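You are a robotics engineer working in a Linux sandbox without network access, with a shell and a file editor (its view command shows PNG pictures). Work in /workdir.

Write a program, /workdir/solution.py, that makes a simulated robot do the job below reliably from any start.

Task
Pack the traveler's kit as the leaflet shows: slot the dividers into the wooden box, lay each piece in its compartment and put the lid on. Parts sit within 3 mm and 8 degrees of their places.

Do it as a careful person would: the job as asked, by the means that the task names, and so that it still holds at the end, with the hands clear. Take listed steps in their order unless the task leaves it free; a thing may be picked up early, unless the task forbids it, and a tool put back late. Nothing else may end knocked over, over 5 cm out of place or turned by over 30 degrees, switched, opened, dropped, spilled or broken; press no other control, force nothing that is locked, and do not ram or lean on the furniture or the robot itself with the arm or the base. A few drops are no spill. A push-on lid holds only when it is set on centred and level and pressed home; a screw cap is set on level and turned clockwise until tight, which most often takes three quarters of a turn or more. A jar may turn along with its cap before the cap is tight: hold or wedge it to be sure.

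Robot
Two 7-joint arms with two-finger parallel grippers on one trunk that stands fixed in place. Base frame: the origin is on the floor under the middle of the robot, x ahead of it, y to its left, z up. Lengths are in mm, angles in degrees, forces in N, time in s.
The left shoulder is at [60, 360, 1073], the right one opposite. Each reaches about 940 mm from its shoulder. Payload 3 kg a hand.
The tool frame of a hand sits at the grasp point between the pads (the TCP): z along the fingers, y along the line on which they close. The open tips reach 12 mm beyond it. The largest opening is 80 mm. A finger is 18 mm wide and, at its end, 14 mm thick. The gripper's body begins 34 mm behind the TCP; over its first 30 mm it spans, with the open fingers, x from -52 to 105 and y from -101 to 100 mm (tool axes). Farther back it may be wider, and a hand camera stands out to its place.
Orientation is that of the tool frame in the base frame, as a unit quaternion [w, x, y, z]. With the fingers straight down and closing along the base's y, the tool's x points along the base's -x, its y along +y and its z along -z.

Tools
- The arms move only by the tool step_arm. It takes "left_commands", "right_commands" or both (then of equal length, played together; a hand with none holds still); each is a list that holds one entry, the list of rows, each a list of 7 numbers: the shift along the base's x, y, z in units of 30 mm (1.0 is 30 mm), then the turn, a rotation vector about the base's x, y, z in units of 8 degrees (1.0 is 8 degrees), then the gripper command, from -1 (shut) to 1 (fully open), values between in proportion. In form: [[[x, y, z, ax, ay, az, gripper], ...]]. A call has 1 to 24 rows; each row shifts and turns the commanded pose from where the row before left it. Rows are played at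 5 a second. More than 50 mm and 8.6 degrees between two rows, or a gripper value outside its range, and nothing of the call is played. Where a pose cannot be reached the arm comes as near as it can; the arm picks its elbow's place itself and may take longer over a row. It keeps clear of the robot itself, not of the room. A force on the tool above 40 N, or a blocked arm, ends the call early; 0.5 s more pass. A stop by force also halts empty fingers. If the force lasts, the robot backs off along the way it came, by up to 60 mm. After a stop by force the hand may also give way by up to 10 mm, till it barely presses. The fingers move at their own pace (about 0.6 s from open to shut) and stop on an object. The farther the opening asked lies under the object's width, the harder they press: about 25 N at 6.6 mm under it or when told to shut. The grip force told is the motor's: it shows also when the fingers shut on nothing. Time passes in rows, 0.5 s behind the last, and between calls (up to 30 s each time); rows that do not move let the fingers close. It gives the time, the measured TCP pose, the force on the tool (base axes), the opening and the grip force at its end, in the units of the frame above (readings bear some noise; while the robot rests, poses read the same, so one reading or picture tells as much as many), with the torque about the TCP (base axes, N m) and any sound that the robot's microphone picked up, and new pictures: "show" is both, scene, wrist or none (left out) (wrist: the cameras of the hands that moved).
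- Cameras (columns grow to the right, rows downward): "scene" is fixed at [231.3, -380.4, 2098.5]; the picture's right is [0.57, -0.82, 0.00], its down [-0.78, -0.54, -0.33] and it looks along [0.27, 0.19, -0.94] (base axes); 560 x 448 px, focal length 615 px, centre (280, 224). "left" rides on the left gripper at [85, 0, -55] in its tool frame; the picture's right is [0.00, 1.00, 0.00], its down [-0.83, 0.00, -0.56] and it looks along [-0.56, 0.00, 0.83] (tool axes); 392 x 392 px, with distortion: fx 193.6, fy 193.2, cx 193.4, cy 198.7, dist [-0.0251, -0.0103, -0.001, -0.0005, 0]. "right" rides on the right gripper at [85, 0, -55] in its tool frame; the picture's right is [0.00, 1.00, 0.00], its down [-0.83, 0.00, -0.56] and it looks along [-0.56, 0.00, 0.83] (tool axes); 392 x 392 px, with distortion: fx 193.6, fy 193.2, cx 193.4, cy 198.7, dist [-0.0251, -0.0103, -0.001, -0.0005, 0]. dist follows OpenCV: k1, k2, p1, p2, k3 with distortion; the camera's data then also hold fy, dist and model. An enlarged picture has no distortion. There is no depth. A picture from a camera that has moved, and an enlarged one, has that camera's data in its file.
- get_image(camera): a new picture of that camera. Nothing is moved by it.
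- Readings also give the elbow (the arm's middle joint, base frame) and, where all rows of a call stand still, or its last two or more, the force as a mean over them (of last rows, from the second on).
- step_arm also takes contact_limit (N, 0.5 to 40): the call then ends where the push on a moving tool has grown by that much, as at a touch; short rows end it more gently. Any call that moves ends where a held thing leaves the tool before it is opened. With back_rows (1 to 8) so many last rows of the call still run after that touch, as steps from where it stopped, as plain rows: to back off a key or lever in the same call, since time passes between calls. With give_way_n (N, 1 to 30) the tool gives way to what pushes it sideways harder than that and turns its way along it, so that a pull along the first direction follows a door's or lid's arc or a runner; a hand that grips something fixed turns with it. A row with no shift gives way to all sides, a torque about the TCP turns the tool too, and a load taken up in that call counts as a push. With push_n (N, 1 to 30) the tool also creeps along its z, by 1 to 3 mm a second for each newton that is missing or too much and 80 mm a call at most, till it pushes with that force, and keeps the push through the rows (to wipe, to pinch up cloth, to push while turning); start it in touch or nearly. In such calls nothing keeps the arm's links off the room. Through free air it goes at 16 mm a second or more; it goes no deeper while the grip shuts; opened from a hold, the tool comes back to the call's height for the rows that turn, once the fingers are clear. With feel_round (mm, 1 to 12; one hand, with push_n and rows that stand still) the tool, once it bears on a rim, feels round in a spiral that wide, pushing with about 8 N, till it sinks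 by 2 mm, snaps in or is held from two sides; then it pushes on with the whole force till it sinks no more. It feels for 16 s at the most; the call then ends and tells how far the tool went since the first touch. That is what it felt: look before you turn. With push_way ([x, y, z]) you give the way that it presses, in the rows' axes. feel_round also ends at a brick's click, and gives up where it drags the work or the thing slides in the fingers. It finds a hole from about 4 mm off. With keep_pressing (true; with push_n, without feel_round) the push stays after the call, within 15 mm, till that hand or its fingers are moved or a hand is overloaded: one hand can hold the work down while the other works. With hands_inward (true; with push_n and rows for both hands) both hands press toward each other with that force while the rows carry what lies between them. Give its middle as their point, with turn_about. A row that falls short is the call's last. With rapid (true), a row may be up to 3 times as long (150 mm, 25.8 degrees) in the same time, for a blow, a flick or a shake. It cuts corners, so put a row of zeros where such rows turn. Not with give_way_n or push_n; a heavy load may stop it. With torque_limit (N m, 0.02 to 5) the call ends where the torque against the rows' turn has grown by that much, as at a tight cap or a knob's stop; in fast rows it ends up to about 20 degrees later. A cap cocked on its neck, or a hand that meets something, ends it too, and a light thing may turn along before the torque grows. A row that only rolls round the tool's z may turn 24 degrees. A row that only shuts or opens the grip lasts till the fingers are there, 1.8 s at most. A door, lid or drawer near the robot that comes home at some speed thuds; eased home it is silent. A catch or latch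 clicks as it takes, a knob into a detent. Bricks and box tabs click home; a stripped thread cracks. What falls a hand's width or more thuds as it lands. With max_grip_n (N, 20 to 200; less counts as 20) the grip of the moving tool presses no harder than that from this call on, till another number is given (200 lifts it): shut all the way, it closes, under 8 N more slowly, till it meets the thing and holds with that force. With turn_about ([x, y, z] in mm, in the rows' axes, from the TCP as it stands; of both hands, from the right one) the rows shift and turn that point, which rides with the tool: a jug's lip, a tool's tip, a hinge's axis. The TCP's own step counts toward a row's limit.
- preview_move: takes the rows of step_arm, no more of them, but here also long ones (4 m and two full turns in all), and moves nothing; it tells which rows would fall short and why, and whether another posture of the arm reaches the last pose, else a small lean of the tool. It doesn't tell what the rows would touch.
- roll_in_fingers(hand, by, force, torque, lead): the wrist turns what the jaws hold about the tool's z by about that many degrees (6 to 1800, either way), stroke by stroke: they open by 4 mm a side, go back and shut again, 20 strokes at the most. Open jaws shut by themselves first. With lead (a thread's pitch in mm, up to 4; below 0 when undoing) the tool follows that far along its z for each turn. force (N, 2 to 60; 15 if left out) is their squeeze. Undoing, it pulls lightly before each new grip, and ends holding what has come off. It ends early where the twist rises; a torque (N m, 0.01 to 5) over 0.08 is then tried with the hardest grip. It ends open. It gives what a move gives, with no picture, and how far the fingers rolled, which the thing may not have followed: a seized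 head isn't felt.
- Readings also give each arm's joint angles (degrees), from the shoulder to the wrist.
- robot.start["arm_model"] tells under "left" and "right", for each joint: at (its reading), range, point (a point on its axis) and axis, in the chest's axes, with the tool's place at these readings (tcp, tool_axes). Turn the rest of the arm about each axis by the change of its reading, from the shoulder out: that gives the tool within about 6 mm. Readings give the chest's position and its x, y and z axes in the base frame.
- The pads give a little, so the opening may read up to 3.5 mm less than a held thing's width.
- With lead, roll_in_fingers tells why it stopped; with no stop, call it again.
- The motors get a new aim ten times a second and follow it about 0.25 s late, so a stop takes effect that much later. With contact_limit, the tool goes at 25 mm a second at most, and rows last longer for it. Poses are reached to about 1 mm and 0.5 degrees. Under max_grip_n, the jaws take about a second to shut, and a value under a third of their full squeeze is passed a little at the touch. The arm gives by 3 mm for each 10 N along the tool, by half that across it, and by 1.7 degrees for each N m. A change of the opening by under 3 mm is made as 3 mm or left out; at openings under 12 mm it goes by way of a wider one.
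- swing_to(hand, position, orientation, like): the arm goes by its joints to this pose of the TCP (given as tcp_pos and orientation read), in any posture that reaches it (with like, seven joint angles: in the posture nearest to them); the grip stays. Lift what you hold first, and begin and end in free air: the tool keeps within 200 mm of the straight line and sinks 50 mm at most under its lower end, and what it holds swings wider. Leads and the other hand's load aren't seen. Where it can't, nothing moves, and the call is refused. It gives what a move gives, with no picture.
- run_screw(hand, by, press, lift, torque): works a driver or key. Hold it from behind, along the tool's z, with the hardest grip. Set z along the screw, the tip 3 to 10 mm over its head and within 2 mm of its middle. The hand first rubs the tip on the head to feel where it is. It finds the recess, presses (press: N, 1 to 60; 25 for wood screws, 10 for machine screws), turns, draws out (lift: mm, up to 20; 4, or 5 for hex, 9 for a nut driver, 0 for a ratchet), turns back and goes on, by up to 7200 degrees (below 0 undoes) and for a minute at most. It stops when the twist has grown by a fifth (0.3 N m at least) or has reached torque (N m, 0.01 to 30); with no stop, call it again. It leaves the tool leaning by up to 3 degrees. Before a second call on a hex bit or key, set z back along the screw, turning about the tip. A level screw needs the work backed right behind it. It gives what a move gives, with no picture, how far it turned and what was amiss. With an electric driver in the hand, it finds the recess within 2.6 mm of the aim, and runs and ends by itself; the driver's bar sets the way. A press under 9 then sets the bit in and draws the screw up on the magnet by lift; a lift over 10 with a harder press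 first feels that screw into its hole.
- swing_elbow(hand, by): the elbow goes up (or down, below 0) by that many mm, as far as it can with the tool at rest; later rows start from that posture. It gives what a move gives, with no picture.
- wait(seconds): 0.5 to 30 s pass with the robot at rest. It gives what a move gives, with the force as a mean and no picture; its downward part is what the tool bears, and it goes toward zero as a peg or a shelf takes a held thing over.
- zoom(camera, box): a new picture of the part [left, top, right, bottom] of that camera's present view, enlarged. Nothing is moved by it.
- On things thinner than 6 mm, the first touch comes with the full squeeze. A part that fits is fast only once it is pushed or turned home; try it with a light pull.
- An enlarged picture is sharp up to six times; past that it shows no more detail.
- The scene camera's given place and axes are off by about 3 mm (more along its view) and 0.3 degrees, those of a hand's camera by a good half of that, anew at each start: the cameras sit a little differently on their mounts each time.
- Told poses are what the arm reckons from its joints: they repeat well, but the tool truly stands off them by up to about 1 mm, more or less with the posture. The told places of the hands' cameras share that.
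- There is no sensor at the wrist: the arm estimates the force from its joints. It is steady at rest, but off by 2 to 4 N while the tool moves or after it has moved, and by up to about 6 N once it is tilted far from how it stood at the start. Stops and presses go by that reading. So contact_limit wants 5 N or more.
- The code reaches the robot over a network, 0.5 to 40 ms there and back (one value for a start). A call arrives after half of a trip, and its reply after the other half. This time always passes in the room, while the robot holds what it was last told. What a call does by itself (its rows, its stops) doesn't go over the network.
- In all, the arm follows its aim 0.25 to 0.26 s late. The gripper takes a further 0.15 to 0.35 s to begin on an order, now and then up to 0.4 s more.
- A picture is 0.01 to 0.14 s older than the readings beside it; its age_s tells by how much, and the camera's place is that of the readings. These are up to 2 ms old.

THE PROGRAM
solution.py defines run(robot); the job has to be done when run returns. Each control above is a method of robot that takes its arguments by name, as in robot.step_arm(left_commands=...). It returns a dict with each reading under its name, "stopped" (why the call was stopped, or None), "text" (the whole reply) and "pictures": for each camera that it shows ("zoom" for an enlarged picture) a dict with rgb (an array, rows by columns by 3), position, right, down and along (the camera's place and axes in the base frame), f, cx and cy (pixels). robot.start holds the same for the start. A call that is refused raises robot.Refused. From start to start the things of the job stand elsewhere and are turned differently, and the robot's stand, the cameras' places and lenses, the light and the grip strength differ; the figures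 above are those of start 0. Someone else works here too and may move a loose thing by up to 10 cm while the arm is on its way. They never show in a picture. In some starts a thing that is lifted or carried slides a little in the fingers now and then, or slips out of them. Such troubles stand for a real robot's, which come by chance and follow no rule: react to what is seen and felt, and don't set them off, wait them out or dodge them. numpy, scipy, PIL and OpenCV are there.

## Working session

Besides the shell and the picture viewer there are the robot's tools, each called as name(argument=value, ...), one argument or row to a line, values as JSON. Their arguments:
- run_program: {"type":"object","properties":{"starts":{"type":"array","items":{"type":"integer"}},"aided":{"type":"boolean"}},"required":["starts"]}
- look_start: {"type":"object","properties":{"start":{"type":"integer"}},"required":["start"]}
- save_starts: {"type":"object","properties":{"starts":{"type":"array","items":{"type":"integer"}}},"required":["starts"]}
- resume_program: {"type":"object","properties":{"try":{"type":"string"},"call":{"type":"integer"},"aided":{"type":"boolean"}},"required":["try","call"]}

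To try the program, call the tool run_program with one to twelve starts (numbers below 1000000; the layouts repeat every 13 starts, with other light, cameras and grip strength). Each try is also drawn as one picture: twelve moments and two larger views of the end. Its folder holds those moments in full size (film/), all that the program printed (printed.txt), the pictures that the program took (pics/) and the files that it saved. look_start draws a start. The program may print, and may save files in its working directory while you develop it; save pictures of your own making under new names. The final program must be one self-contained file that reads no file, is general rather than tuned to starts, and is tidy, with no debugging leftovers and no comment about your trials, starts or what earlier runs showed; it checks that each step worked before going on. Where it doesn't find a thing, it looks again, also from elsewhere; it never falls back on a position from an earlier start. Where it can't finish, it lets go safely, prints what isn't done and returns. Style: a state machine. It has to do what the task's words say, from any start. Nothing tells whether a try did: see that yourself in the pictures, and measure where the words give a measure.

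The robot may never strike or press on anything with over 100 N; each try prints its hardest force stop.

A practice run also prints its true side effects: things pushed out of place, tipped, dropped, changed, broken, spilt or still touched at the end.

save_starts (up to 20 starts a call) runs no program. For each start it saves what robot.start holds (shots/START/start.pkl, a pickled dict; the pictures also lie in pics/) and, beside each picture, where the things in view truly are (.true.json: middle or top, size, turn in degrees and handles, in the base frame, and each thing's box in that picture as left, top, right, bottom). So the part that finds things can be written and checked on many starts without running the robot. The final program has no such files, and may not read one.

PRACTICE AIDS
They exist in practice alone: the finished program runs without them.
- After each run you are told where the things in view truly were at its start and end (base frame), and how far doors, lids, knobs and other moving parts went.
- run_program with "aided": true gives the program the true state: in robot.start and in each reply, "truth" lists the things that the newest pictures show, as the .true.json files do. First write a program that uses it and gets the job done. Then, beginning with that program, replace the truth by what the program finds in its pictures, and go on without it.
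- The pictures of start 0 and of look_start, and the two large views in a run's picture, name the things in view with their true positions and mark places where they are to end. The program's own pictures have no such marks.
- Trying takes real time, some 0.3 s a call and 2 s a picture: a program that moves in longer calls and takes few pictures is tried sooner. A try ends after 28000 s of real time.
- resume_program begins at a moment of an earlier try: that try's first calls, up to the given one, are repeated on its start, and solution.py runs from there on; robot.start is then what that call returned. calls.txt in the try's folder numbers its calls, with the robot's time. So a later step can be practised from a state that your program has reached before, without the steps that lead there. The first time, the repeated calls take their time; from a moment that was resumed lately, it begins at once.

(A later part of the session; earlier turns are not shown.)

```bash
cd /workdir && cat dev/p2.py
```

```text
# ----------------------------------------------------------------------------------- seeing

CAMERA_PLACE = np.array([85.0, 0.0, -55.0])
CAMERA_AXES = np.array([[0, 1, 0], [-0.8264, 0, -0.5632], [-0.5632, 0, 0.8264]])
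GREY = np.array([-0.02, -0.11])
GAMMA = 1.5
HUES = {  # hue, its tolerance, least and greatest saturation, in log colour ratios
    "red": (-5, 13, 0.7, 9), "pink": (15, 17, 0.27, 0.72), "wood": (-50, 26, 0.17, 9),
    "yellow": (-67, 11, 0.3, 9), "green": (-145, 18, 0.22, 9), "teal": (180, 17, 0.3, 9),
    "blue": (130, 24, 0.2, 9),
}


def soft_step(value, width):
    return np.clip(0.5 + value / (2 * width), 0, 1)


def hand_blocks(opening):
    """The gripper's body and fingers as blocks (x, y, length, width, bottom, top) in the tool frame."""
    layers = ((-0.3, 15.5, -5, 13), (1, 25, -18, -5), (7, 35, -36, -18))
    return [block(68, 220, -34, bottom=-76)] + [block(21, outer - inner, high, 0, side * (opening + inner + outer) / 2, low)
                                                for side in (-1, 1) for inner, outer, low, high in layers]


def blocked(eye, points, pose, blocks):
    """Which of the points the blocks at this pose hide from the eye."""
    back = inverse(pose)
    eye, rays = apply(back, eye), apply(back, points) - apply(back, eye)
    rays = np.where(np.abs(rays) < 1e-6, 1e-6, rays)
    hidden = np.zeros(len(points), bool)
    for x, y, length, width, bottom, top in blocks:
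        first = (np.array([x - length / 2, y - width / 2, bottom]) - eye) / rays
        second = (np.array([x + length / 2, y + width / 2, top]) - eye) / rays
        enter, leave = np.minimum(first, second).max(1), np.maximum(first, second).min(1)
        hidden |= (enter + 0.003 < leave) & (enter < 0.993) & (leave > 0)
    return hidden


def in_sight(tool, points, screens):
    """Which points the camera would see, past the (pose, blocks) screens, with the hand at this pose."""
    local = (apply(inverse(tool), points) - CAMERA_PLACE) @ CAMERA_AXES.T
    seen = (np.abs(local[:, :2]) < 0.9 * local[:, 2:]).all(1)
    for pose, blocks in [(tool, hand_blocks(20)), *screens]:
        seen &= ~blocked(apply(tool, CAMERA_PLACE), points, pose, blocks)
    return seen


class View:
    """An enlarged picture of a hand camera, with the state of that hand."""

    def __init__(self, picture, tool, opening, mount):
        self.tool, self.opening, self.mount = tool, opening, mount
        self.screens = [(tool, hand_blocks(opening))]
        self.told = frame(apply(tool, CAMERA_PLACE))  # from the tool's reading, so that camera and fingers agree
        self.told[:3, :3] = np.transpose([picture[axis] for axis in ("right", "down", "along")])
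        self.focal, self.centre = picture["f"], np.array([picture["cx"], picture["cy"]]) - 0.5
        light = np.log(cv2.GaussianBlur(picture["rgb"].astype(np.float32), (0, 0), 0.7) + 12)
        self.tones = np.dstack([light.mean(2), light[..., 0] - light[..., 1], light[..., 2] - light[..., 1]])
        self.size = np.array(self.tones.shape[1::-1])
        plain = self.tones[np.linalg.norm(self.tones[..., 1:] - GREY, axis=-1) < 0.16]
        self.grey = np.median(plain, axis=0) if len(plain) > 5000 else np.float32([4.8, *GREY])

    def camera(self, mount=None):
        """The camera's pose, corrected by how it truly sits on its mount."""
        seat = self.tool @ frame(CAMERA_PLACE)
        return seat @ (self.mount if mount is None else mount) @ inverse(seat) @ self.told

    def project(self, points, mount=None):
        local = apply(inverse(self.camera(mount)), points)
        return self.focal * local[:, :2] / np.maximum(local[:, 2:], 1e-3) + self.centre

    def shows(self, points, screens=()):
        """Which points lie in the picture, clear of the hand and of the (pose, blocks) screens."""
        pixels = self.project(points)
        seen = ((pixels > 3) & (pixels < self.size - 4)).all(1)
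        for pose, blocks in [*self.screens, *screens]:
            seen[seen] = ~blocked(self.camera()[:3, 3], points[seen], pose, blocks)
        return seen

    def sample(self, pixels, image=None):
        image = self.tones if image is None else image
        count = pixels.size // 2
        rows = np.resize(np.clip(pixels, -9, 9999).astype(np.float32), (count // 1000 + 1, 1000, 2))
        values = cv2.remap(image, rows, None, cv2.INTER_LINEAR, borderMode=cv2.BORDER_REPLICATE)
        return values.reshape(-1, *image.shape[2:])[:count].reshape(pixels.shape[:-1] + image.shape[2:])

    def colour(self, name):
        """For each pixel, how much it is of that colour, from 0 to 1."""
        chroma = self.tones[..., 1:] - self.grey[1:]
        saturation = np.linalg.norm(chroma, axis=-1)
        if name in HUES:
            hue, tolerance, least, most = HUES[name]
            off = np.abs(wrap(np.degrees(np.arctan2(chroma[..., 1], chroma[..., 0])) - hue))
            return soft_step(tolerance - off, 5) * soft_step(np.minimum(saturation - least, most - saturation), 0.06)
        return soft_step(0.2 - saturation, 0.05) * soft_step(self.tones[..., 0] - self.grey[0] - 0.25, 0.1)


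def edge_profiles(view, pixels, normals, reach, golden):
    """How sharply the picture changes along each normal, and its brightness, at every half pixel within reach."""
    steps = np.arange(-reach - 1, reach + 1.1, 0.5)
    across = pixels[:, None] + steps[:, None] * normals[:, None]
    along = normals[:, None, ::-1] * [1, -1]
    tones = sum(view.sample(across + side * along) for side in (-1.5, 0, 1.5)) / 3
    change = (tones[:, 4:] - tones[:, :-4]) * np.float32([1.0, 1.3, 1.3])
    change = np.maximum(-1.5 * change[..., 2], 0) if golden else np.linalg.norm(change, axis=-1)
    return np.stack([np.maximum(change - 0.8 * cv2.blur(change, (21, 1)), 0), tones[:, 2:-2, 0], change], -1)


def facing(edges, eye):
    sight = unit(eye - edges[:, :3])
    return np.maximum((edges[:, 6:9] * sight).sum(1), (edges[:, 9:] * sight).sum(1)) > 0.06


def edge_evidence(views, edges, place, values, screens, radius, golden):
    """Edge profiles at the model's visible edge points, and how each value shifts these points."""
    profiles, slopes = [], []
    for view in views:
        pose, mount = place(view, values)
        points = apply(pose, edges[:, :3])
        keep = facing(edges, apply(inverse(pose), view.camera()[:3, 3])) & view.shows(points, screens(pose))
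        if not keep.any():
            continue
        pixels = view.project(points[keep], mount)
        tangents = view.project(apply(pose, edges[keep, :3] + 0.1 * edges[keep, 3:6]), mount) - pixels
        normals = unit(tangents)[:, ::-1] * [1, -1]
        columns = []
        for nudge in np.eye(len(values)) * 0.01:
            pose, mount = place(view, values + nudge)
            columns.append(((view.project(apply(pose, edges[keep, :3]), mount) - pixels) * normals).sum(1) / 0.01)
        slopes.append(np.column_stack(columns))
        profiles.append(edge_profiles(view, pixels, normals, radius, golden))
    if not slopes:
        return np.zeros(0), np.zeros(0)
    return np.vstack(profiles), np.vstack(slopes)


def best_shift(profiles, slopes, ranges):
    """The change of the values, within their ranges, that lays most model points on edges."""
    random = np.random.default_rng(0)
    strength = profiles / (profiles + 0.06)
    count, middle = len(profiles), profiles.shape[1] // 2
    scale = np.minimum(np.sqrt((slopes ** 2).mean(0)) * ranges, middle / 2)
    trials = random.uniform(-1, 1, (2500, len(ranges)))
    trials[0] = 0
    for blur in np.geomspace(max(scale.max() / 10, 1.0), 0.6, 5):
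        smooth = cv2.GaussianBlur(strength, (0, 1), 2 * blur)
        index = np.rint(2 * (trials * ranges) @ slopes.T).astype(int) + middle
        scores = smooth[np.arange(count), np.clip(index, 0, 2 * middle)].mean(1)
        best = trials[np.argsort(-scores)[:60]]
        spread = random.normal(size=(1200, len(ranges))) * np.minimum(blur / np.maximum(scale, 1e-6), 0.4)
        trials = np.clip(np.vstack([best, np.tile(best, (20, 1)) + spread]), -1, 1)
    return best[0] * ranges


def align(views, edges, place, ranges, screens=lambda pose: (), golden=False):
    """Finds the values for which place(view, values) -> (pose, mount) lays the edges on the pictures.

    Returns them with the share of the visible edge points that the pictures bear out.
    """
    ranges = np.asarray(ranges, float)
    values = np.zeros(len(ranges))
    for radius, share in ((60, 1.0), (24, 0.25)):
        profiles, slopes = edge_evidence(views, edges, place, values, screens, radius, golden)
        if len(slopes) < 10:
            return values, 0.0
        values += best_shift(profiles[..., 0], slopes, share * ranges)
    for radius in (3, 2, 2):
        profiles, slopes = edge_evidence(views, edges, place, values, screens, radius, golden)
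        if len(slopes) < 10:
            return values, 0.0
        sharpness, light, change = profiles.transpose(2, 0, 1)
        strength = sharpness.max(1) / (sharpness.max(1) + 0.06)
        change = change * np.exp(GAMMA * (light - light[:, :1]))  # in log tones an edge shifts to its dark side
        peaks = np.maximum(change - 0.7 * change.max(1, keepdims=True), 0) + 1e-9
        offsets = peaks @ np.linspace(-radius, radius, peaks.shape[1]) / peaks.sum(1)
        change = np.zeros(len(values))
        for _ in range(4):
            weights = strength ** 2 / (1 + ((offsets - slopes @ change) / 0.6) ** 2)
            stiffness = 4 / ranges ** 2
            change = np.linalg.solve(slopes.T @ (slopes * weights[:, None]) + np.diag(stiffness),
                                     slopes.T @ (weights * offsets) - stiffness * values)
        values += change
    scale = views[0].focal / np.linalg.norm((views[0].camera() - place(views[0], values)[0])[:3, 3])
    borne = (np.abs(offsets - slopes @ change) < np.clip(0.55 * scale, 1, 1.5)) & (strength > 0.33)
    stakes = slopes[:, :2] ** 2
    return values, float(min(borne.mean(), 2 * (borne @ stakes / stakes.sum(0)).min()))


CELL = 2.0
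CORNER = np.array([480.0, -720.0])
SHAPE = (280, 560)


def cell_points(z):
    return at_height(grid(np.arange(SHAPE[0]), np.arange(SHAPE[1])) * CELL + CORNER, z)


def cells_of(points):
    """The index of the cells in which the points lie."""
    cells = np.rint((points[..., :2] - CORNER) / CELL).astype(int).clip(0, np.array(SHAPE) - 1)
    return cells[..., 0], cells[..., 1]


def paint(raster, outline, value, corner=CORNER, cell=CELL):
    corners = np.rint((outline[:, :2] - corner)[:, ::-1] / cell * 16).astype(np.int32)
    return cv2.fillPoly(raster, [corners], float(value), shift=4)


def footprint(name, pose, margin=0.0):
    return apply(pose, at_height(KINDS[name].outline(margin), 0))[:, :2]


def corners_of(name, pose):
    outline = KINDS[name].outline()
    return apply(pose, np.vstack([at_height(outline, 0), at_height(outline, KINDS[name].size[2])]))


def colour_map(views, colour, z):
    """How much of that colour the pictures show in each cell of the level plane at z."""
    points = cell_points(z)
    total, count = np.zeros((2, len(points)), np.float32)
    for view in views:
        seen = view.shows(points)
        total[seen] += view.sample(view.project(points[seen]), view.colour(colour))
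        count += seen
    return (total / np.maximum(count, 1)).reshape(SHAPE)


def search(views, kind, allowed, base=TABLE):
    """The level pose, with its middle in an allowed cell, at which the patches match best, and the match."""
    maps = {colour: colour_map(views, colour, base + kind.face) for colour in {p[1] for p in kind.patches}}
    half = int(max(np.linalg.norm(p[0], axis=1).max() for p in kind.patches) / CELL) + 2
    best = (-np.inf, None)
    for yaw in np.arange(0, kind.turn, 3 if kind.size[0] > 100 else 7.5) if kind.turn else [0.0]:
        match = 0
        for colour, plane in maps.items():
            weights = np.zeros((2 * half + 1,) * 2, np.float32)
            for outline, _, weight in [p for p in kind.patches if p[1] == colour]:
                paint(weights, apply(frame(yaw=yaw), at_height(outline, 0)), weight, -half * CELL)
            for weight in set(np.unique(weights)) - {0}:
                weights[weights == weight] /= (weights == weight).sum()
            match = match + cv2.filter2D(plane, -1, weights, borderType=cv2.BORDER_CONSTANT)
        match = np.where(allowed, match, -9)
        cell = np.unravel_index(match.argmax(), SHAPE)
        if match[cell] > best[0]:
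            best = float(match[cell]), frame((*(CORNER + CELL * np.array(cell)), base), yaw)
    return best[1], best[0]


def border(plane, starts, yaws, sideways):
    """The line through one of the starts past which the plane's value rises most.

    It is given as a pose whose x points across the line, at one of the yaws.
    """
    best = (-np.inf, None)
    for yaw in yaws:
        offsets = apply(frame(yaw=yaw), grid([-10, -6, -2, 2, 6, 10], sideways, [0]))[:, :2]
        values = plane[cells_of(starts[:, None] + offsets)].reshape(len(starts), 2, -1).mean(2)
        rise = values[:, 1] - values[:, 0]
        if rise.max() > best[0]:
            best = float(rise.max()), frame((*starts[rise.argmax()], TABLE), yaw)
    return best[1]


def box_model(fittings):
    """The edges and blocks of the box with these dividers in it."""
    edges, blocks = [KINDS["box"].edges], list(WALLS)
    for name in fittings:
        place, length = PLACES[name], KINDS[name].size[0]
        top = rim(oblong(length, 3), 22, 4).reshape(-1, 4, 3) @ place[:3, :3].T
        edges.append(top.reshape(-1, 12) + np.pad(place[:3, 3], (0, 9)))
        blocks.append(block(*np.abs(place[:2, :2] @ (length, 3)), FLOOR + 22, *place[:2, 3]))
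    return np.vstack(edges), blocks


def fit(views, name, pose, shift=4.0, turn=4.0, rise=0.0, lean=0.0, screens=(), fittings=()):
    """The pose near the given one that fits the pictures best, and how well it does.

    shift and lean may be pairs: along and across the thing, and lengthwise and sideways.
    """
    edges, own = box_model(fittings) if name == "box" else (KINDS[name].edges, [])
    ranges = np.array([*np.broadcast_to(shift, 2), rise, turn, *np.broadcast_to(lean, 2)], float)
    middle = frame((0, 0, KINDS[name].face))

    def place(_, values):
        change = np.zeros(6)
        change[ranges > 0] = values
        return pose @ middle @ frame(change[:3], *change[3:]) @ inverse(middle), None

    values, quality = align(views, edges, place, ranges[ranges > 0], lambda at: [(at, own), *screens], KINDS[name].golden)
    return place(None, values)[0], quality


def best_of(fits):
    return max(fits, key=lambda found: found[1])


def fit_held(views, name, tool, held):
    """Like fit for a thing in the jaws, where it can only slide and pivot between the pads. Poses are the tool's."""
    ranges = [6, 6, 6, 1.2, 4 if name == "lid" else 0.5]

    def place(_, values):
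        return tool @ frame((values[0], values[3], values[1]), 0, values[2]) @ held @ frame(yaw=values[4]), None

    values, quality = align(views, KINDS[name].edges, place, ranges, golden=KINDS[name].golden)
    return inverse(tool) @ place(None, values)[0], quality


def rummage(views, name, start, ground, screens):
    """The pose and fit of a thing that fell from the start pose onto the ground, given as a height for each cell."""
    kind, start = KINDS[name], laid_on(0, start)
    tries = []
    if name in DIVIDERS or name == "key":
        for x, y in grid((-16, 0, 16), (-32, -16, 0, 16, 32)):
            spot = start @ frame((x, y, 0))
            heights = ground[cells_of(apply(spot, grid(span(-0.4, 0.4, 0.03) * kind.size[0], [0], [0])))]
            for guess in (shifted(spot, z * UP) for z in {heights.min(), heights.max()}):
                tries.append(fit(views, name, guess, 9, 10, 4, (6, 0), screens))
                if name in DIVIDERS:
                    tries.append(fit(views, name, guess @ frame((0, 11, 1.5), roll=90), (9, 4), 6, 9, (10, 12), screens))
    if name not in DIVIDERS:
        near = paint(np.zeros(SHAPE, np.uint8), disc(220, *start[:2, 3]), 1) > 0
        for base in TABLE + np.array([0, 10, 22, 38]):
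            guess = search(views, kind, near, base)[0]
            tries.append(fit(views, name, guess, 7, 8 if kind.turn else 0, 7, (12, 0 if name == "key" else 12), screens))
    return best_of(tries)


def end_sign(views, name, pose, screens=()):
    """Above 0 if the pictures show the thing lying this way round, below 0 if the other way, else 0."""
    def evidence(at):
        if name == "stamp box":  # the stamp at +x is the bluer one
            lines = [grid(span(5, 16, 1), span(-9, 9, 1), [16])]
            measure = lambda tones: tones[:, 2].mean() + 0.5 * tones[:, 1].mean()
        else:
            lines = KINDS[name].marks
            measure = lambda tones: np.abs(tones[4:] - 2 * tones[2:-2] + tones[:-4]).mean()
        values = [measure(view.sample(view.project(apply(at, line)))) for view in views for line in lines
                  if view.shows(apply(at, line), screens).all()]
        return np.mean(values) if values else np.nan
    return float(np.nan_to_num(evidence(pose) - evidence(pose @ frame(yaw=180))))


def seal_turn(view, pose):
    """By how much a tin's seal is turned from this pose, told by the lobes of its wax."""
    rays = heading(np.arange(360))[:, None] * np.arange(18.8, 14, -0.1)[:, None] + (0, 0, 13.7)
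    tones = view.sample(view.project(apply(pose, rays.reshape(-1, 3)))).reshape(360, -1, 3)
    saturation = np.linalg.norm(tones[..., 1:] - view.grey[1:], axis=-1)
    wax = np.maximum.accumulate(saturation > np.percentile(saturation, [15, 85]).mean(), axis=1)
    likeness = np.fft.rfft(wax.sum(1)) * np.fft.rfft(SEAL).conj()
    likeness[:3] = 0  # size, centring and slant say nothing about the turn
    return float(np.fft.irfft(likeness).argmax())


def seal_relief(view, pose, radius):
    """The lines pressed into a tin's seal, as seen from straight above and nearly free of the lighting."""
    steps = span(-radius, radius, 0.2)
    tones = view.sample(view.project(apply(pose, grid(steps, steps, [15])))).reshape(len(steps), -1, 3)
    slope = np.sqrt((cv2.Sobel(tones, -1, 1, 0) ** 2 + cv2.Sobel(tones, -1, 0, 1) ** 2).sum(-1))
    slope /= slope + cv2.GaussianBlur(slope, (0, 0), 4) + 1e-6
    return cv2.GaussianBlur(slope, (0, 0), 1) - cv2.GaussianBlur(slope, (0, 0), 3)


def seal_moved(first, second, held):
    """Whether a tin, held at that pose in the tool frame, has turned or slid between two views."""
    now, turns = seal_relief(second, second.tool @ held, 15), np.arange(-12, 13)
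    matches = np.array([cv2.matchTemplate(now, seal_relief(first, first.tool @ held @ frame(yaw=turn), 9), cv2.TM_CCOEFF_NORMED)
                        for turn in turns])
    turn, *cell = np.unravel_index(matches.argmax(), matches.shape)
    return abs(turns[turn]) > 3 or np.linalg.norm(np.subtract(cell, matches.shape[1] // 2)) * 0.2 > 2


def identify(views, name, pose, shift, screens=()):
    """Like fit, but also finds which way round the thing lies."""
    if "tin" in name:
        for _ in range(2):
            pose, _ = fit(views, name, pose, shift, 0, screens=screens)
            pose = pose @ frame(yaw=seal_turn(views[0], pose))
        return fit(views, name, pose, 2, 0, screens=screens)
    if name == "key":
        tries = [fit(views, name, pose @ frame(yaw=yaw), shift, 8, screens=screens) for yaw in (0, 180)]
        return fit(views, name, best_of(tries)[0], 3, 2, screens=screens)
    pose, quality = fit(views, name, pose, shift, 8 if KINDS[name].turn else 0, screens=screens)
    return pose @ frame(yaw=180 * (end_sign(views, name, pose, screens) < 0)), quality


def calibrate(views, name, pose):
    """From pictures of one thing with the hand turned differently: its pose and how the camera truly sits."""
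    def place(_, values):
        return pose @ frame((*values[:2], 0), values[2]), frame(values[3:6], *values[6:])

    own = WALLS if name == "box" else []
    values, quality = align(views, KINDS[name].edges, place, [5, 5, 2, 7, 7, 7, 0.5, 0.5, 0.5], lambda at: [(at, own)])
    return *place(None, values), quality
```

```bash
cd /workdir && cat dev/p3.py
```

```text
# --------------------------------------------------------------------------------- planning

SHOULDERS = {"left": np.array([60.0, 360.0, 1073.0]), "right": np.array([60.0, -360.0, 1073.0])}
UPPER_ARM, FOREARM, ELBOW_CRANK = 326.5, 392.5, 12.1
WRIST_OFFSET, HAND_LENGTH = 88.0, 207.0
WRIST_MIDDLE, WRIST_RANGE = {"left": 45.0, "right": -45.0}, 164.0
FINGERS_DOWN = np.diag([-1.0, 1.0, -1.0])
TIP, PAD = 12.0, 5.0
WALL_GAP = 20.0  # between the table and the wall on its right
EASY_LEAN = 18.0  # close in, a stronger lean straightens the wrist, which then rolls freely

HOLDS = {  # how far the fingertips reach down from a thing's top, and how far over its place it is let go
    "bee tin": (9, 10), "tree tin": (9, 10), "teal tape": (7, 6), "red tape": (8, 1),
    "stamp box": (6, 9), "pink tickets": (6, 9), "manila tags": (6, 12), "key": (7, 5),
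    **{name: (11, 0) for name in DIVIDERS},
}


def upright(x, y, z, yaw):
    pose = frame((x, y, z), yaw)
    pose[:3, :3] = pose[:3, :3] @ FINGERS_DOWN
    return pose


def tool_poses(tips, yaws, tilts=0.0):
    """Poses with the pads over the tips and their lowest edge at that height; tilt is about the closing line."""
    yaws, tilts, _ = np.broadcast_arrays(np.atleast_1d(yaws), tilts, np.atleast_2d(tips)[:, 0])
    tools = np.tile(np.eye(4), (len(yaws), 1, 1))
    turns = Rotation.from_euler("ZY", np.column_stack([yaws, -tilts]), degrees=True)
    tools[:, :3, :3] = turns.as_matrix() @ FINGERS_DOWN
    tools[:, :3, 3] = tips - PAD * tools[:, :3, 2] * [1, 1, 0]
    tools[:, 2, 3] += -TIP * tools[:, 2, 2] + 9 * np.abs(tools[:, 2, 0])
    return tools


def twist_of(tools):
    """How far the tools are turned about the vertical, whatever their lean."""
    return np.degrees(np.arctan2(-tools[..., 1, 0] - tools[..., 0, 1], tools[..., 1, 1] - tools[..., 0, 0]))


def swing_of(tool):
    """The tool's lean as a level rotation vector."""
    return unit(np.cross(tool[:3, 2], UP)) * lean_of(tool)


def eased(tool, lean):
    """The pose set more upright, so that it leans by no more than that."""
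    tool = tool.copy()
    tool[:3, :3] = rotation_matrix(-unit(swing_of(tool)) * max(lean_of(tool) - lean, 0)) @ tool[:3, :3]
    return tool


def winding(hand, tools):
    """About how far the last joint is turned from the middle of its range."""
    return wrap(bearing(hand, tools[..., :3, 3]) - twist_of(tools) - WRIST_MIDDLE[hand])


def wrist_of(hand, tools):
    """The wrist, with the elbow up: its centre, its turn from the middle of its range, its roll and its bend."""
    axis = tools[..., :3, 2]
    flange = tools[..., :3, 3] - HAND_LENGTH * axis - SHOULDERS[hand]
    forearm = unit(flange * [1, 1, 0])
    for share in (1, 0.6, 0.6, 0.6, 0):
        out = unit(forearm - (forearm * axis).sum(-1, keepdims=True) * axis)
        centre = flange - WRIST_OFFSET * out
        far = np.linalg.norm(centre, axis=-1, keepdims=True)
        droop = np.arccos(np.clip((far ** 2 + FOREARM ** 2 - UPPER_ARM ** 2) / (2 * far * FOREARM), -1, 1))
        slope = np.arcsin(centre[..., 2:] / far) - droop - np.radians(ELBOW_CRANK)
        ahead = unit(centre * [1, 1, 0])
        forearm = forearm + share * (ahead * np.cos(slope) + UP * np.sin(slope) - forearm)
    turn = np.degrees(np.arctan2((out * tools[..., :3, 1]).sum(-1), -(out * tools[..., :3, 0]).sum(-1)))
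    roll = np.degrees(np.arccos(np.clip((np.cross(axis, out) * np.cross(ahead, UP)).sum(-1), -1, 1)))
    bend = np.degrees(np.arctan2((forearm * out).sum(-1), (forearm * axis).sum(-1)))
    return centre + SHOULDERS[hand], wrap(turn - WRIST_MIDDLE[hand]), roll, bend


def strain(hand, tools, spare=0.0):
    """How hard the poses are for the arm: 0 where they are easy, infinite where they are out of its range."""
    centre, turn, roll, bend = wrist_of(hand, tools)
    slack = UPPER_ARM + FOREARM - np.linalg.norm(centre - SHOULDERS[hand], axis=-1)
    play = np.where(np.abs(winding(hand, tools)) < 170, WRIST_RANGE - np.abs(turn), 0)
    cost = np.maximum(1 - slack / 15, 0) + np.maximum(1 - play / 60, 0) + np.maximum(1 - bend / 15, 0) + roll / 100
    return np.where((slack > 1 + spare) & (play > 10 + spare + roll / 3) & (roll < 50), cost, np.inf)


def hand_points(opening):
    """Points on the surface of the hand, in the tool frame."""
    def shell(x, y, z):
        points = grid(span(*x, 6), span(*y, 6), span(*z, 6))
        return points[np.isin(points[:, 0], x) | np.isin(points[:, 1], y) | (points[:, 2] == z[1])]

    finger = grid(span(-9, 9, 4.5), span(0, 1, 0.34), span(-34, TIP, 4))
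    finger[:, 1] = opening / 2 + finger[:, 1] * (14.3 + 0.6 * np.maximum(-3.7 - finger[:, 2], 0))
    link = [at_height(disc(96), z) for z in (-110, -150, -210)]
    return np.vstack([finger, finger * [1, -1, 1], shell((-22, 22), (-101, 101), (-76, -34)),
                      shell((-52, -22), (-16, 16), (-80, -44)), shell((22, 108), (-22, 22), (-80, -45)),
                      grid([-30, 30], [-98, 98], [-90, -110]), grid([-25, 25], [-95], [-110, -150]), *link])


def clear(relief, hand, tools, opening):
    """Which poses keep the hand and the wrist above the relief."""
    def above(points):
        return (points[..., 2] > relief[cells_of(points)]).all(-1)

    points = hand_points(opening) @ tools[:, :3, :3].transpose(0, 2, 1) + tools[:, None, :3, 3]
    centre, _, _, bend = wrist_of(hand, tools)
    radii = np.where(bend[:, None] < 11, (62, 170, 62), 62)  # a straight wrist may roll far out to the side
    return above(points) & above(centre[:, None] + radii[:, None] * unit(grid([-1, 0, 1], [-1, 0, 1], [-1, 0])))


@dataclass
class Move:
    """One way to move a thing: where the tool takes it and where it leaves it."""
    hand: str
    take: np.ndarray
    leave: np.ndarray
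    opening: float
    cost: float


class World:
    """Where the things were last seen, and what the arms can do with them from there."""

    def __init__(self, poses, borders):
        self.poses, self.borders = poses, borders
        points = cell_points(TABLE)
        past = {side: apply(inverse(pose), points)[:, 0].reshape(SHAPE) for side, pose in borders.items()}
        self.inset = -np.max(list(past.values()), axis=0)
        self.wall = borders["right"][1, 3] - WALL_GAP
        self.room = np.float32(TABLE + 1 + np.clip(1.5 * (past["far"] + 4), 0, 300) + 999 * (past["right"] > WALL_GAP - 5))

    def having(self, **poses):
        """A copy in which some things stand elsewhere, or with None are gone."""
        other = copy.copy(self)
        other.poses = {name: pose for name, pose in {**self.poses, **poses}.items() if pose is not None}
        return other

    def without(self, *names):
        return self.having(**dict.fromkeys(names))

    def place(self, name):
        return self.poses["box"] @ PLACES[name]

    def relief(self, margin):
        """For each cell, the height that the hand has to keep above."""
        solids = []
        for name, pose in self.poses.items():
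            for x, y, length, width, bottom, top in KINDS[name].blocks:
                grown = length + 2 * margin, width + 2 * margin
                outline = disc(grown[0]) if KINDS[name].round else oblong(*grown, x, y)
                corners = apply(pose, np.vstack([at_height(outline, bottom), at_height(outline, top)]))
                solids.append((corners[:, 2].max() + 2, cv2.convexHull(np.float32(corners[:, :2]))[:, 0]))
        relief = np.zeros(SHAPE, np.float32)
        for top, outline in sorted(solids, key=lambda solid: solid[0]):
            paint(relief, outline, top)
        return np.maximum(relief, self.room)

    def effort(self, hand, tools, opening, spare=0.0):
        """The strain of the poses, raised where the hand passes close to something and infinite where it hits."""
        cost = strain(hand, tools, spare)
        for margin, penalty in ((2.5 + spare / 2, np.inf), (7, 0.7)):
            open_ones = np.flatnonzero(np.isfinite(cost))
            if len(open_ones):
                cost[open_ones[~clear(self.relief(margin), hand, tools[open_ones], opening)]] += penalty
        return cost

    def packing(self, name, spare=(0.0, 0.0)):
        """The best way to take a thing straight to its place in the box, or None; spare is for each end of it."""
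        holds, opening = packing_holds(name)
        takes = (np.array([self.poses[name] @ frame(yaw=yaw) for yaw in own_turns(name)])[:, None] @ holds).reshape(-1, 4, 4)
        leaves = np.tile(self.place(name) @ holds, (len(takes) // len(holds), 1, 1))
        under = [LIES_ON[name]] if name in LIES_ON and inside(self.poses["box"], self.poses[name]) else []
        ground = self.poses[name][2, 3] + max(KINDS[name].size[2] - 6.5, 0) if under else TABLE
        takes[:, 2, 3] += np.maximum(ground + 1.2 - lowest_tip(takes), 0)
        moves = []
        for hand in hands_for(name):
            cost = self.without(*self.poses).effort(hand, leaves, opening, spare[1]) + np.abs(takes[:, 2, 0]) * 5
            open_ones = np.isfinite(cost)
            cost[open_ones] += self.without(name, *under).effort(hand, takes[open_ones], opening, spare[0])
            best = cost.argmin()
            moves += [Move(hand, takes[best], leaves[best], opening, cost[best])] * bool(np.isfinite(cost[best]))
        return min(moves, key=lambda move: move.cost, default=None)

    def fetching(self, name, spare=0.0):
        """The ways to take a piece off the table, however awkward, as (cost, tool, opening, twist), best first.

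        twist is how far the closing jaws will turn the piece.
        """
        kind, pose, ways = KINDS[name], self.poses[name], []
        length, width, height = kind.size
        if kind.round:
            sides = [(np.arange(0, 360, 10), 0, length + 10, (-5, 0, 5))]
        elif name == "key":
            sides = [(np.array([0, 180]), 0, 22, (-8, 0, 8))]
        else:
            sides = [(turn + np.array([0, 180]), twist,
                      across / np.cos(np.radians(twist)) + 18 * np.tan(np.radians(abs(twist))) + 10,
                      span(-along / 2 + 11, along / 2 - 11, 12) if twist == 0 else (-5, 0, 5))
                     for turn, along, across in ((0, length, width), (90, width, length))
                     for twist in (0, -12, 12, -24, 24, -36, 36)]
        others = self.without(name)
        for turns, twist, opening, offsets in sides:
            if opening > 80:
                continue
            turn, tilt, offset, depth = grid(turns + twist, np.arange(-45, 46, 3), offsets, (0, 4)).T
            tip = max(pose[2, 3] + height - 13, TABLE + 2.5) if name != "key" else max(pose[2, 3] - 2, TABLE + 1.2)
            tips = at_height(pose[:2, 3] + offset[:, None] * heading(yaw_of(pose) + turn)[:, :2], tip)
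            tips[:, 2] += depth * (name != "key")
            tools = tool_poses(tips, yaw_of(pose) + turn, tilt)
            cost = np.abs(tilt) / 12 + np.abs(offset) / (6 if kind.round else 20) + depth / 8 + abs(twist) / 12
            cost += strain("right", tools, spare)
            chosen = np.argsort(cost)[:500]
            chosen = chosen[np.isfinite(cost[chosen])]
            cost = cost[chosen] + others.effort("right", tools[chosen], opening, spare)
            ways += [(c, tool, opening, twist) for c, tool in zip(cost, tools[chosen]) if np.isfinite(c)]
        return sorted(ways, key=lambda way: way[0])

    def staging(self, name, later=None):
        """A way to move a piece to a free spot from which it can be packed, or None.

        later is the box's pose to come, whose way there has to stay free.
        """
        ways = self.fetching(name)
        if not ways:
            return None
        cost, take, opening, twist = ways[0]
        squared = self.poses[name] @ frame(yaw=twist)
        leave = eased(take, max(EASY_LEAN, lean_of(take) - 24))  # the piece then comes down edge first
        lowest = min(corners_of(name, leave @ inverse(take) @ squared)[:, 2].min(), lowest_tip(leave) - 1.5)
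        grasp = inverse(frame((*squared[:2, 3], lowest), yaw_of(squared))) @ leave
        others = self.without(name)
        then = others if later is None else others.having(box=later)
        free = np.uint8((others.relief(0) < TABLE + 2) & (self.inset > 0))
        for pose in [] if later is None else between(self.poses["box"], later):
            paint(free, footprint("box", pose), 0)
        room = cv2.distanceTransform(free, cv2.DIST_L2, 5)[::5, ::5].ravel() * CELL - KINDS[name].size[0] / 2
        spots = cell_points(TABLE).reshape(*SHAPE, 3)[::5, ::5].reshape(-1, 3)
        far = np.linalg.norm(spots[:, :2] - SHOULDERS["right"][:2], axis=1)
        merit = np.minimum(room, 45) - 0.05 * np.linalg.norm(spots - self.poses[name][:3, 3], axis=1)
        merit[(room < 14) | (far > 785) | (far < 570 + 7 * lean_of(leave)) | (spots[:, 1] > 0)] = -np.inf
        for _ in range(90):
            spot = spots[merit.argmax()]
            if not np.isfinite(merit.max()):
                break
            merit[np.linalg.norm(spots - spot, axis=1) < 20] = -np.inf
            turns = np.array([0, -15, 15, -30, 30] + ([] if lean_of(take) > 10 else [-60, 60, -90, 90, -135, 135]))
            turns = turns + bearing("right", spot) - bearing("right", take[:3, 3])
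            poses = np.array([frame(spot, yaw_of(squared) + turn) for turn in turns])
            leaves = poses @ grasp
            costs = others.effort("right", leaves, opening, 3) + np.arange(len(turns)) * 0.05
            for i in np.argsort(costs)[:4]:
                if np.isfinite(costs[i]) and then.having(**{name: poses[i]}).packing(name, (5, 0)):
                    return Move("right", take, leaves[i], opening, cost + costs[i])
        return None

    def dragging(self, name, goals, finger=0):
        """The best way to draw a piece by its top, with the fingertips, to one of the goals, or None.

        With finger 1 or -1 only that one presses on it, and the hand stays off to the side.
        """
        pose = self.poses[name]
        astride = name == LIES_ON["key"] and inside(self.poses["box"], self.poses.get("key", frame()))
        others = self.without(name, *["key"] * astride)
        opening = 60 if finger else 20 if astride or "tin" in name else 14
        tips = finger * (opening / 2 + np.array([0, 14])) if finger else (-21, 21)
        yaws, tilts, leads = grid(np.arange(0, 360, 180 if astride else 15), np.arange(0, 41, 5), (0, 4, 8)).T
        takes = tool_poses((0, 0, 0), yaw_of(pose) + yaws)
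        outwards = tilts[:, None] * heading(bearing("right", pose[:3, 3]) - 90)
        takes[:, :3, :3] = rotation_matrix(outwards) @ takes[:, :3, :3]
        corners = grid([-9, 9], tips, [TIP]) @ takes[:, :3, :3].transpose(0, 2, 1)
        lowest = corners[..., 2:] < corners[..., 2:].min(1, keepdims=True) + 1
        takes[:, :3, 3] = apply(pose, (0, 0, KINDS[name].size[2])) - (corners * lowest).sum(1) / lowest.sum(1)
        takes[:, :3, 3] += leads[:, None] * unit((goals[0] - pose)[:3, 3] * (1, 1, 0))  # towards the open
        cost = tilts / 12 + leads / 4 + others.effort("right", takes, opening)
        takes, cost = takes[np.isfinite(cost)], cost[np.isfinite(cost)]
        for goal in goals if len(takes) else ():
            halfway, leaves = (at @ inverse(pose) @ takes for at in between(pose, goal, 3)[1:])
            total = cost + sum(others.effort("right", tools, opening) for tools in (halfway, leaves)) / 2
            total[np.abs(winding("right", takes) - winding("right", leaves)) > 190] = np.inf
            best = total.argmin()
            if np.isfinite(total[best]):
                return Move("right", takes[best], leaves[best], opening, total[best])
        return None

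    def pulling(self, name):
        """A way to draw a piece that the jaws can't get round out into the open, or None."""
        pose = self.poses[name]
        taken = (self.without(name).relief(3) > TABLE + 2) | (self.inset < 0)
        room = cv2.distanceTransform(np.uint8(~taken), cv2.DIST_L2, 5) * CELL
        ranked = []
        for length, way in grid((30, 45, 70, 100, 140), np.arange(0, 360, 10)):
            goal = shifted(pose, length * heading(way))
            ahead = [footprint(name, at) for at in between(pose, goal, 8)[1:]]
            far = reach_to(goal)
            if not taken[cells_of(np.array(ahead))].any() and far < max(reach_to(pose) - 15, 780):
                space = min(room[cells_of(goal[:2, 3])], 80) + min(goal[1, 3] - self.wall, 140)
                ranked.append((length / 3 + max(far - 780, 0) - space, length, goal))
        ranked.sort(key=lambda entry: entry[0])
        goals = [goal for i, (_, length, goal) in enumerate(ranked) if sum(e[1] == length for e in ranked[:i]) < 3]
        moves = (self.dragging(name, goals, finger) for finger in (0, 1, -1) if goals)
        return next(filter(None, moves), None)

    def blocker(self, name):
        """A loose piece that has to go before this thing can be moved, or None."""
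        box, place = self.poses["box"], self.poses[name][:3, 3]
        loose = [other for other in PIECES if other != name and other in self.poses and not inside(box, self.poses[other])]
        loose.sort(key=lambda other: np.linalg.norm(self.poses[other][:3, 3] - place) + 200 * (other == "key"))
        for count in range(1, len(loose) + 1):
            then = self.without(*loose[:count])
            if then.packing(name) or name in PIECES and (then.staging if then.fetching(name) else then.pulling)(name):
                return next((other for other in loose[count - 1::-1] if self.fetching(other)), None)
        return None

    def sliding(self, goal):
        """The best way to pull the box by a wall to the goal, or None."""
        box = self.poses["box"]
        spots = [(x, 70.5 * side, 0) for x in (-80, -40, 0, 40, 80) for side in (-1, 1)]
        spots += [(115.5 * side, y, 90) for y in (-35, 0, 35) for side in (-1, 1)]
        spots = np.vstack([spots, spots + np.array([0, 0, 180])])
        holds = tool_poses(at_height(spots[:, :2], RIM - 11), spots[:, 2])
        takes, leaves = box @ holds, goal @ holds
        pull = unit(leaves[:, :2, 3] - takes[:, :2, 3])
        arm = takes[:, :2, 3] - box[:2, 3]
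        cost = np.abs(arm[:, 0] * pull[:, 1] - arm[:, 1] * pull[:, 0]) / 60 + np.linalg.norm(arm, axis=1) / 100
        cost += self.without("box").effort("right", takes, 24) + self.without("box").effort("right", leaves, 24)
        cost[np.abs(winding("right", takes) - winding("right", leaves)) > 120] = np.inf
        best = cost.argmin()
        return Move("right", takes[best], leaves[best], 24, cost[best]) if np.isfinite(cost[best]) else None

    def peephole(self, hand, over, held):
        """A pose of the hand, near the one over the box, from which its camera sees the box past the held lid."""
        edges = rim(KINDS["box"].outline(), RIM, 4)

        def merit(tool):
            corners = corners_of("lid", tool @ held)
            if np.isinf(self.effort(hand, tool[None], KNOB, 3)) or (corners[:, 2] < self.room[cells_of(corners)] + 15).any():
                return -1
            seen = in_sight(tool, apply(self.poses["box"], edges[:, :3]), [(tool @ held, KINDS["lid"].blocks)])
            return min(*(seen @ np.abs(edges[:, 3:5])), 20)

        ways = grid((110, 150), bearing(hand, over[:3, 3]) + np.array([180, 150, 210, 120, 240, 90, 270]))
        return max((shifted(over, length * heading(way)) for length, way in ways), key=merit)

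    def serves(self, names, spare=0.0):
        """Whether, with the box where it is, each of these things can be got to its place."""
        return (all(self.packing(name, (0, spare)) for name in names if name not in PIECES)
                and not self.hindered(names, spare))

    def hindered(self, names, spare=0.0):
        """The pieces among these that can't be taken or can't be laid in, whatever other pieces are cleared away."""
        def able(name):
            laying = strain("right", self.place(name) @ packing_holds(name)[0], spare).min()
            alone = self.without(*(other for other in PIECES if other != name))
            return np.isfinite(laying) and (alone.packing(name) or alone.fetching(name) or alone.pulling(name))
        return [name for name in names if name in PIECES and not able(name)]

    def box_goal(self, names):
        """Where to pull the box so that it serves these things, with the pieces to clear away first, or None."""
        box = self.poses["box"]
        steps = grid(np.arange(-152, 81, 8), np.arange(-140, 141, 10), np.arange(-45, 46, 5))
        goals = np.tile(box, (len(steps), 1, 1))
        goals[:, :3, :3] = Rotation.from_euler("z", steps[:, 2], degrees=True).as_matrix() @ box[:3, :3]
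        goals[:, :2, 3] += steps[:, :2]
        way = np.linalg.norm(steps[:, :2], axis=1)
        cost = way / 100 + np.abs(steps[:, 2]) / 50 + 0.5 * (way > 47) + 0.5 * (np.abs(steps[:, 2]) > 27)
        for name in names:
            holds = packing_holds(name)[0]
            starts = np.array([self.poses[name] @ frame(yaw=yaw) @ holds for yaw in own_turns(name)])
            open_ones = np.flatnonzero(np.isfinite(cost))
            least = np.full(len(open_ones), np.inf)
            for hand in hands_for(name):
                for hold in holds[np.isfinite(strain(hand, starts)).any(0) | (name in PIECES)]:
                    leaves = goals[open_ones] @ (PLACES[name] @ hold)
                    least = np.minimum(least, strain(hand, leaves, 5) + 5 * abs(hold[2, 0]))
            cost[open_ones] += least * (0.5 if name == "lid" else 0.15)
        steps, goals, cost = (array[np.isfinite(cost)] for array in (steps, goals, cost))
        corners = goals[:, None, :3, :3] @ at_height(KINDS["box"].outline(), 0)[..., None]
        cost[self.inset[cells_of(corners[..., 0] + goals[:, None, :3, 3])].min(1) < 12] = np.inf
        in_way = {name: swept(box, steps, name, pose) for name, pose in self.poses.items()
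                  if name != "box" and not inside(box, pose)}
        for name, hit in in_way.items():
            cost[hit] += 1.5 if name in PIECES and name != "key" and self.fetching(name) else np.inf
        for _ in range(60):
            if not len(cost) or not np.isfinite(cost.min()):
                break
            best = cost.argmin()
            cleared = [name for name, hit in in_way.items() if hit[best]]
            then = self.having(box=goals[best], **dict.fromkeys(cleared))
            rest = [name for name in names if name not in cleared]
            if all(then.packing(name, (3, 3)) for name in rest if name not in PIECES):
                stuck = then.hindered(rest, 3)
                if "key" not in stuck and all(self.fetching(name) for name in stuck) and self.without(*cleared).sliding(goals[best]):
                    return goals[best], cleared + stuck
            cost[(np.abs(steps - steps[best]) < (9, 11, 6)).all(1)] = np.inf
        return None


def bearing(hand, points):
    way = points - SHOULDERS[hand]
    return np.degrees(np.arctan2(way[..., 1], way[..., 0]))


def reach_to(pose):
    return float(np.linalg.norm(pose[:2, 3] - SHOULDERS["right"][:2]))


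def lowest_tip(tools):
    return tools[..., 2, 3] + TIP * tools[..., 2, 2] - 9 * np.abs(tools[..., 2, 0])


def inside(box, pose):
    return bool((np.abs(apply(inverse(box), pose[:3, 3])[:2]) < (118, 73)).all())


def between(start, end, count=6):
    turn = wrap(yaw_of(end) - yaw_of(start))
    return [frame(start[:3, 3] + share * (end[:3, 3] - start[:3, 3]), yaw_of(start) + share * turn)
            for share in np.linspace(0, 1, count)]


def swept(box, steps, name, pose):
    """For each step (x, y, turn) of the box, whether it comes too close to that thing on its way."""
    points = apply(pose, rim(KINDS[name].outline(), 0, 8)[:, :3])[:, :2] - box[:2, 3]
    points = np.vstack([points, footprint(name, pose)[:4] - box[:2, 3]])

    def gap(moved):
        way = heading(yaw_of(box) + moved[:, 2])
        x, y = (points - moved[:, None, :2]).transpose(2, 0, 1)
        along, across = x * way[:, :1] + y * way[:, 1:2], y * way[:, :1] - x * way[:, 1:2]
        return np.maximum(np.abs(along) - 118.5, np.abs(across) - 73.5).min(1)

    least = min(8.0, gap(np.zeros((1, 3)))[0] - 1.5)
    return np.any([gap(steps * share) < least for share in (0.15, 0.3, 0.5, 0.75, 1)], axis=0)


def hands_for(name):
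    return ("left", "right") if name == "lid" else ("right",)


def own_turns(name):
    """The turns that leave a thing looking the same."""
    if "tape" in name:
        return np.arange(0, 360, 15)
    return (0, 180) if "short" in name or name == "lid" else (0,)


def packing_holds(name):
    """The tool poses, in a thing's own frame, with which it can be set into the box, and the opening for them."""
    length, width, height = KINDS[name].size
    if name == "lid":
        yaws, tilts = grid(np.arange(0, 360, 10), (0, -8, -16, -22, -28, -34)).T
        return tool_poses((0, 0, KNOB_TOP - 16), yaws, tilts), KNOB + 16
    tip = height - HOLDS[name][0]
    if name in DIVIDERS:
        yaws, tilts = grid((0, 180), (0, -6, 6, -12, -18)).T
        return tool_poses(heading(yaws) * (86 - length / 2) + (0, 0, tip), yaws, tilts), 16
    if KINDS[name].round:
        return tool_poses((0, 0, tip), (45, 135, 225, 315)), length + 10
    return tool_poses((1 if name == "key" else 0, 0, tip), (0, 180)), 14 if name == "key" else width + 10
```

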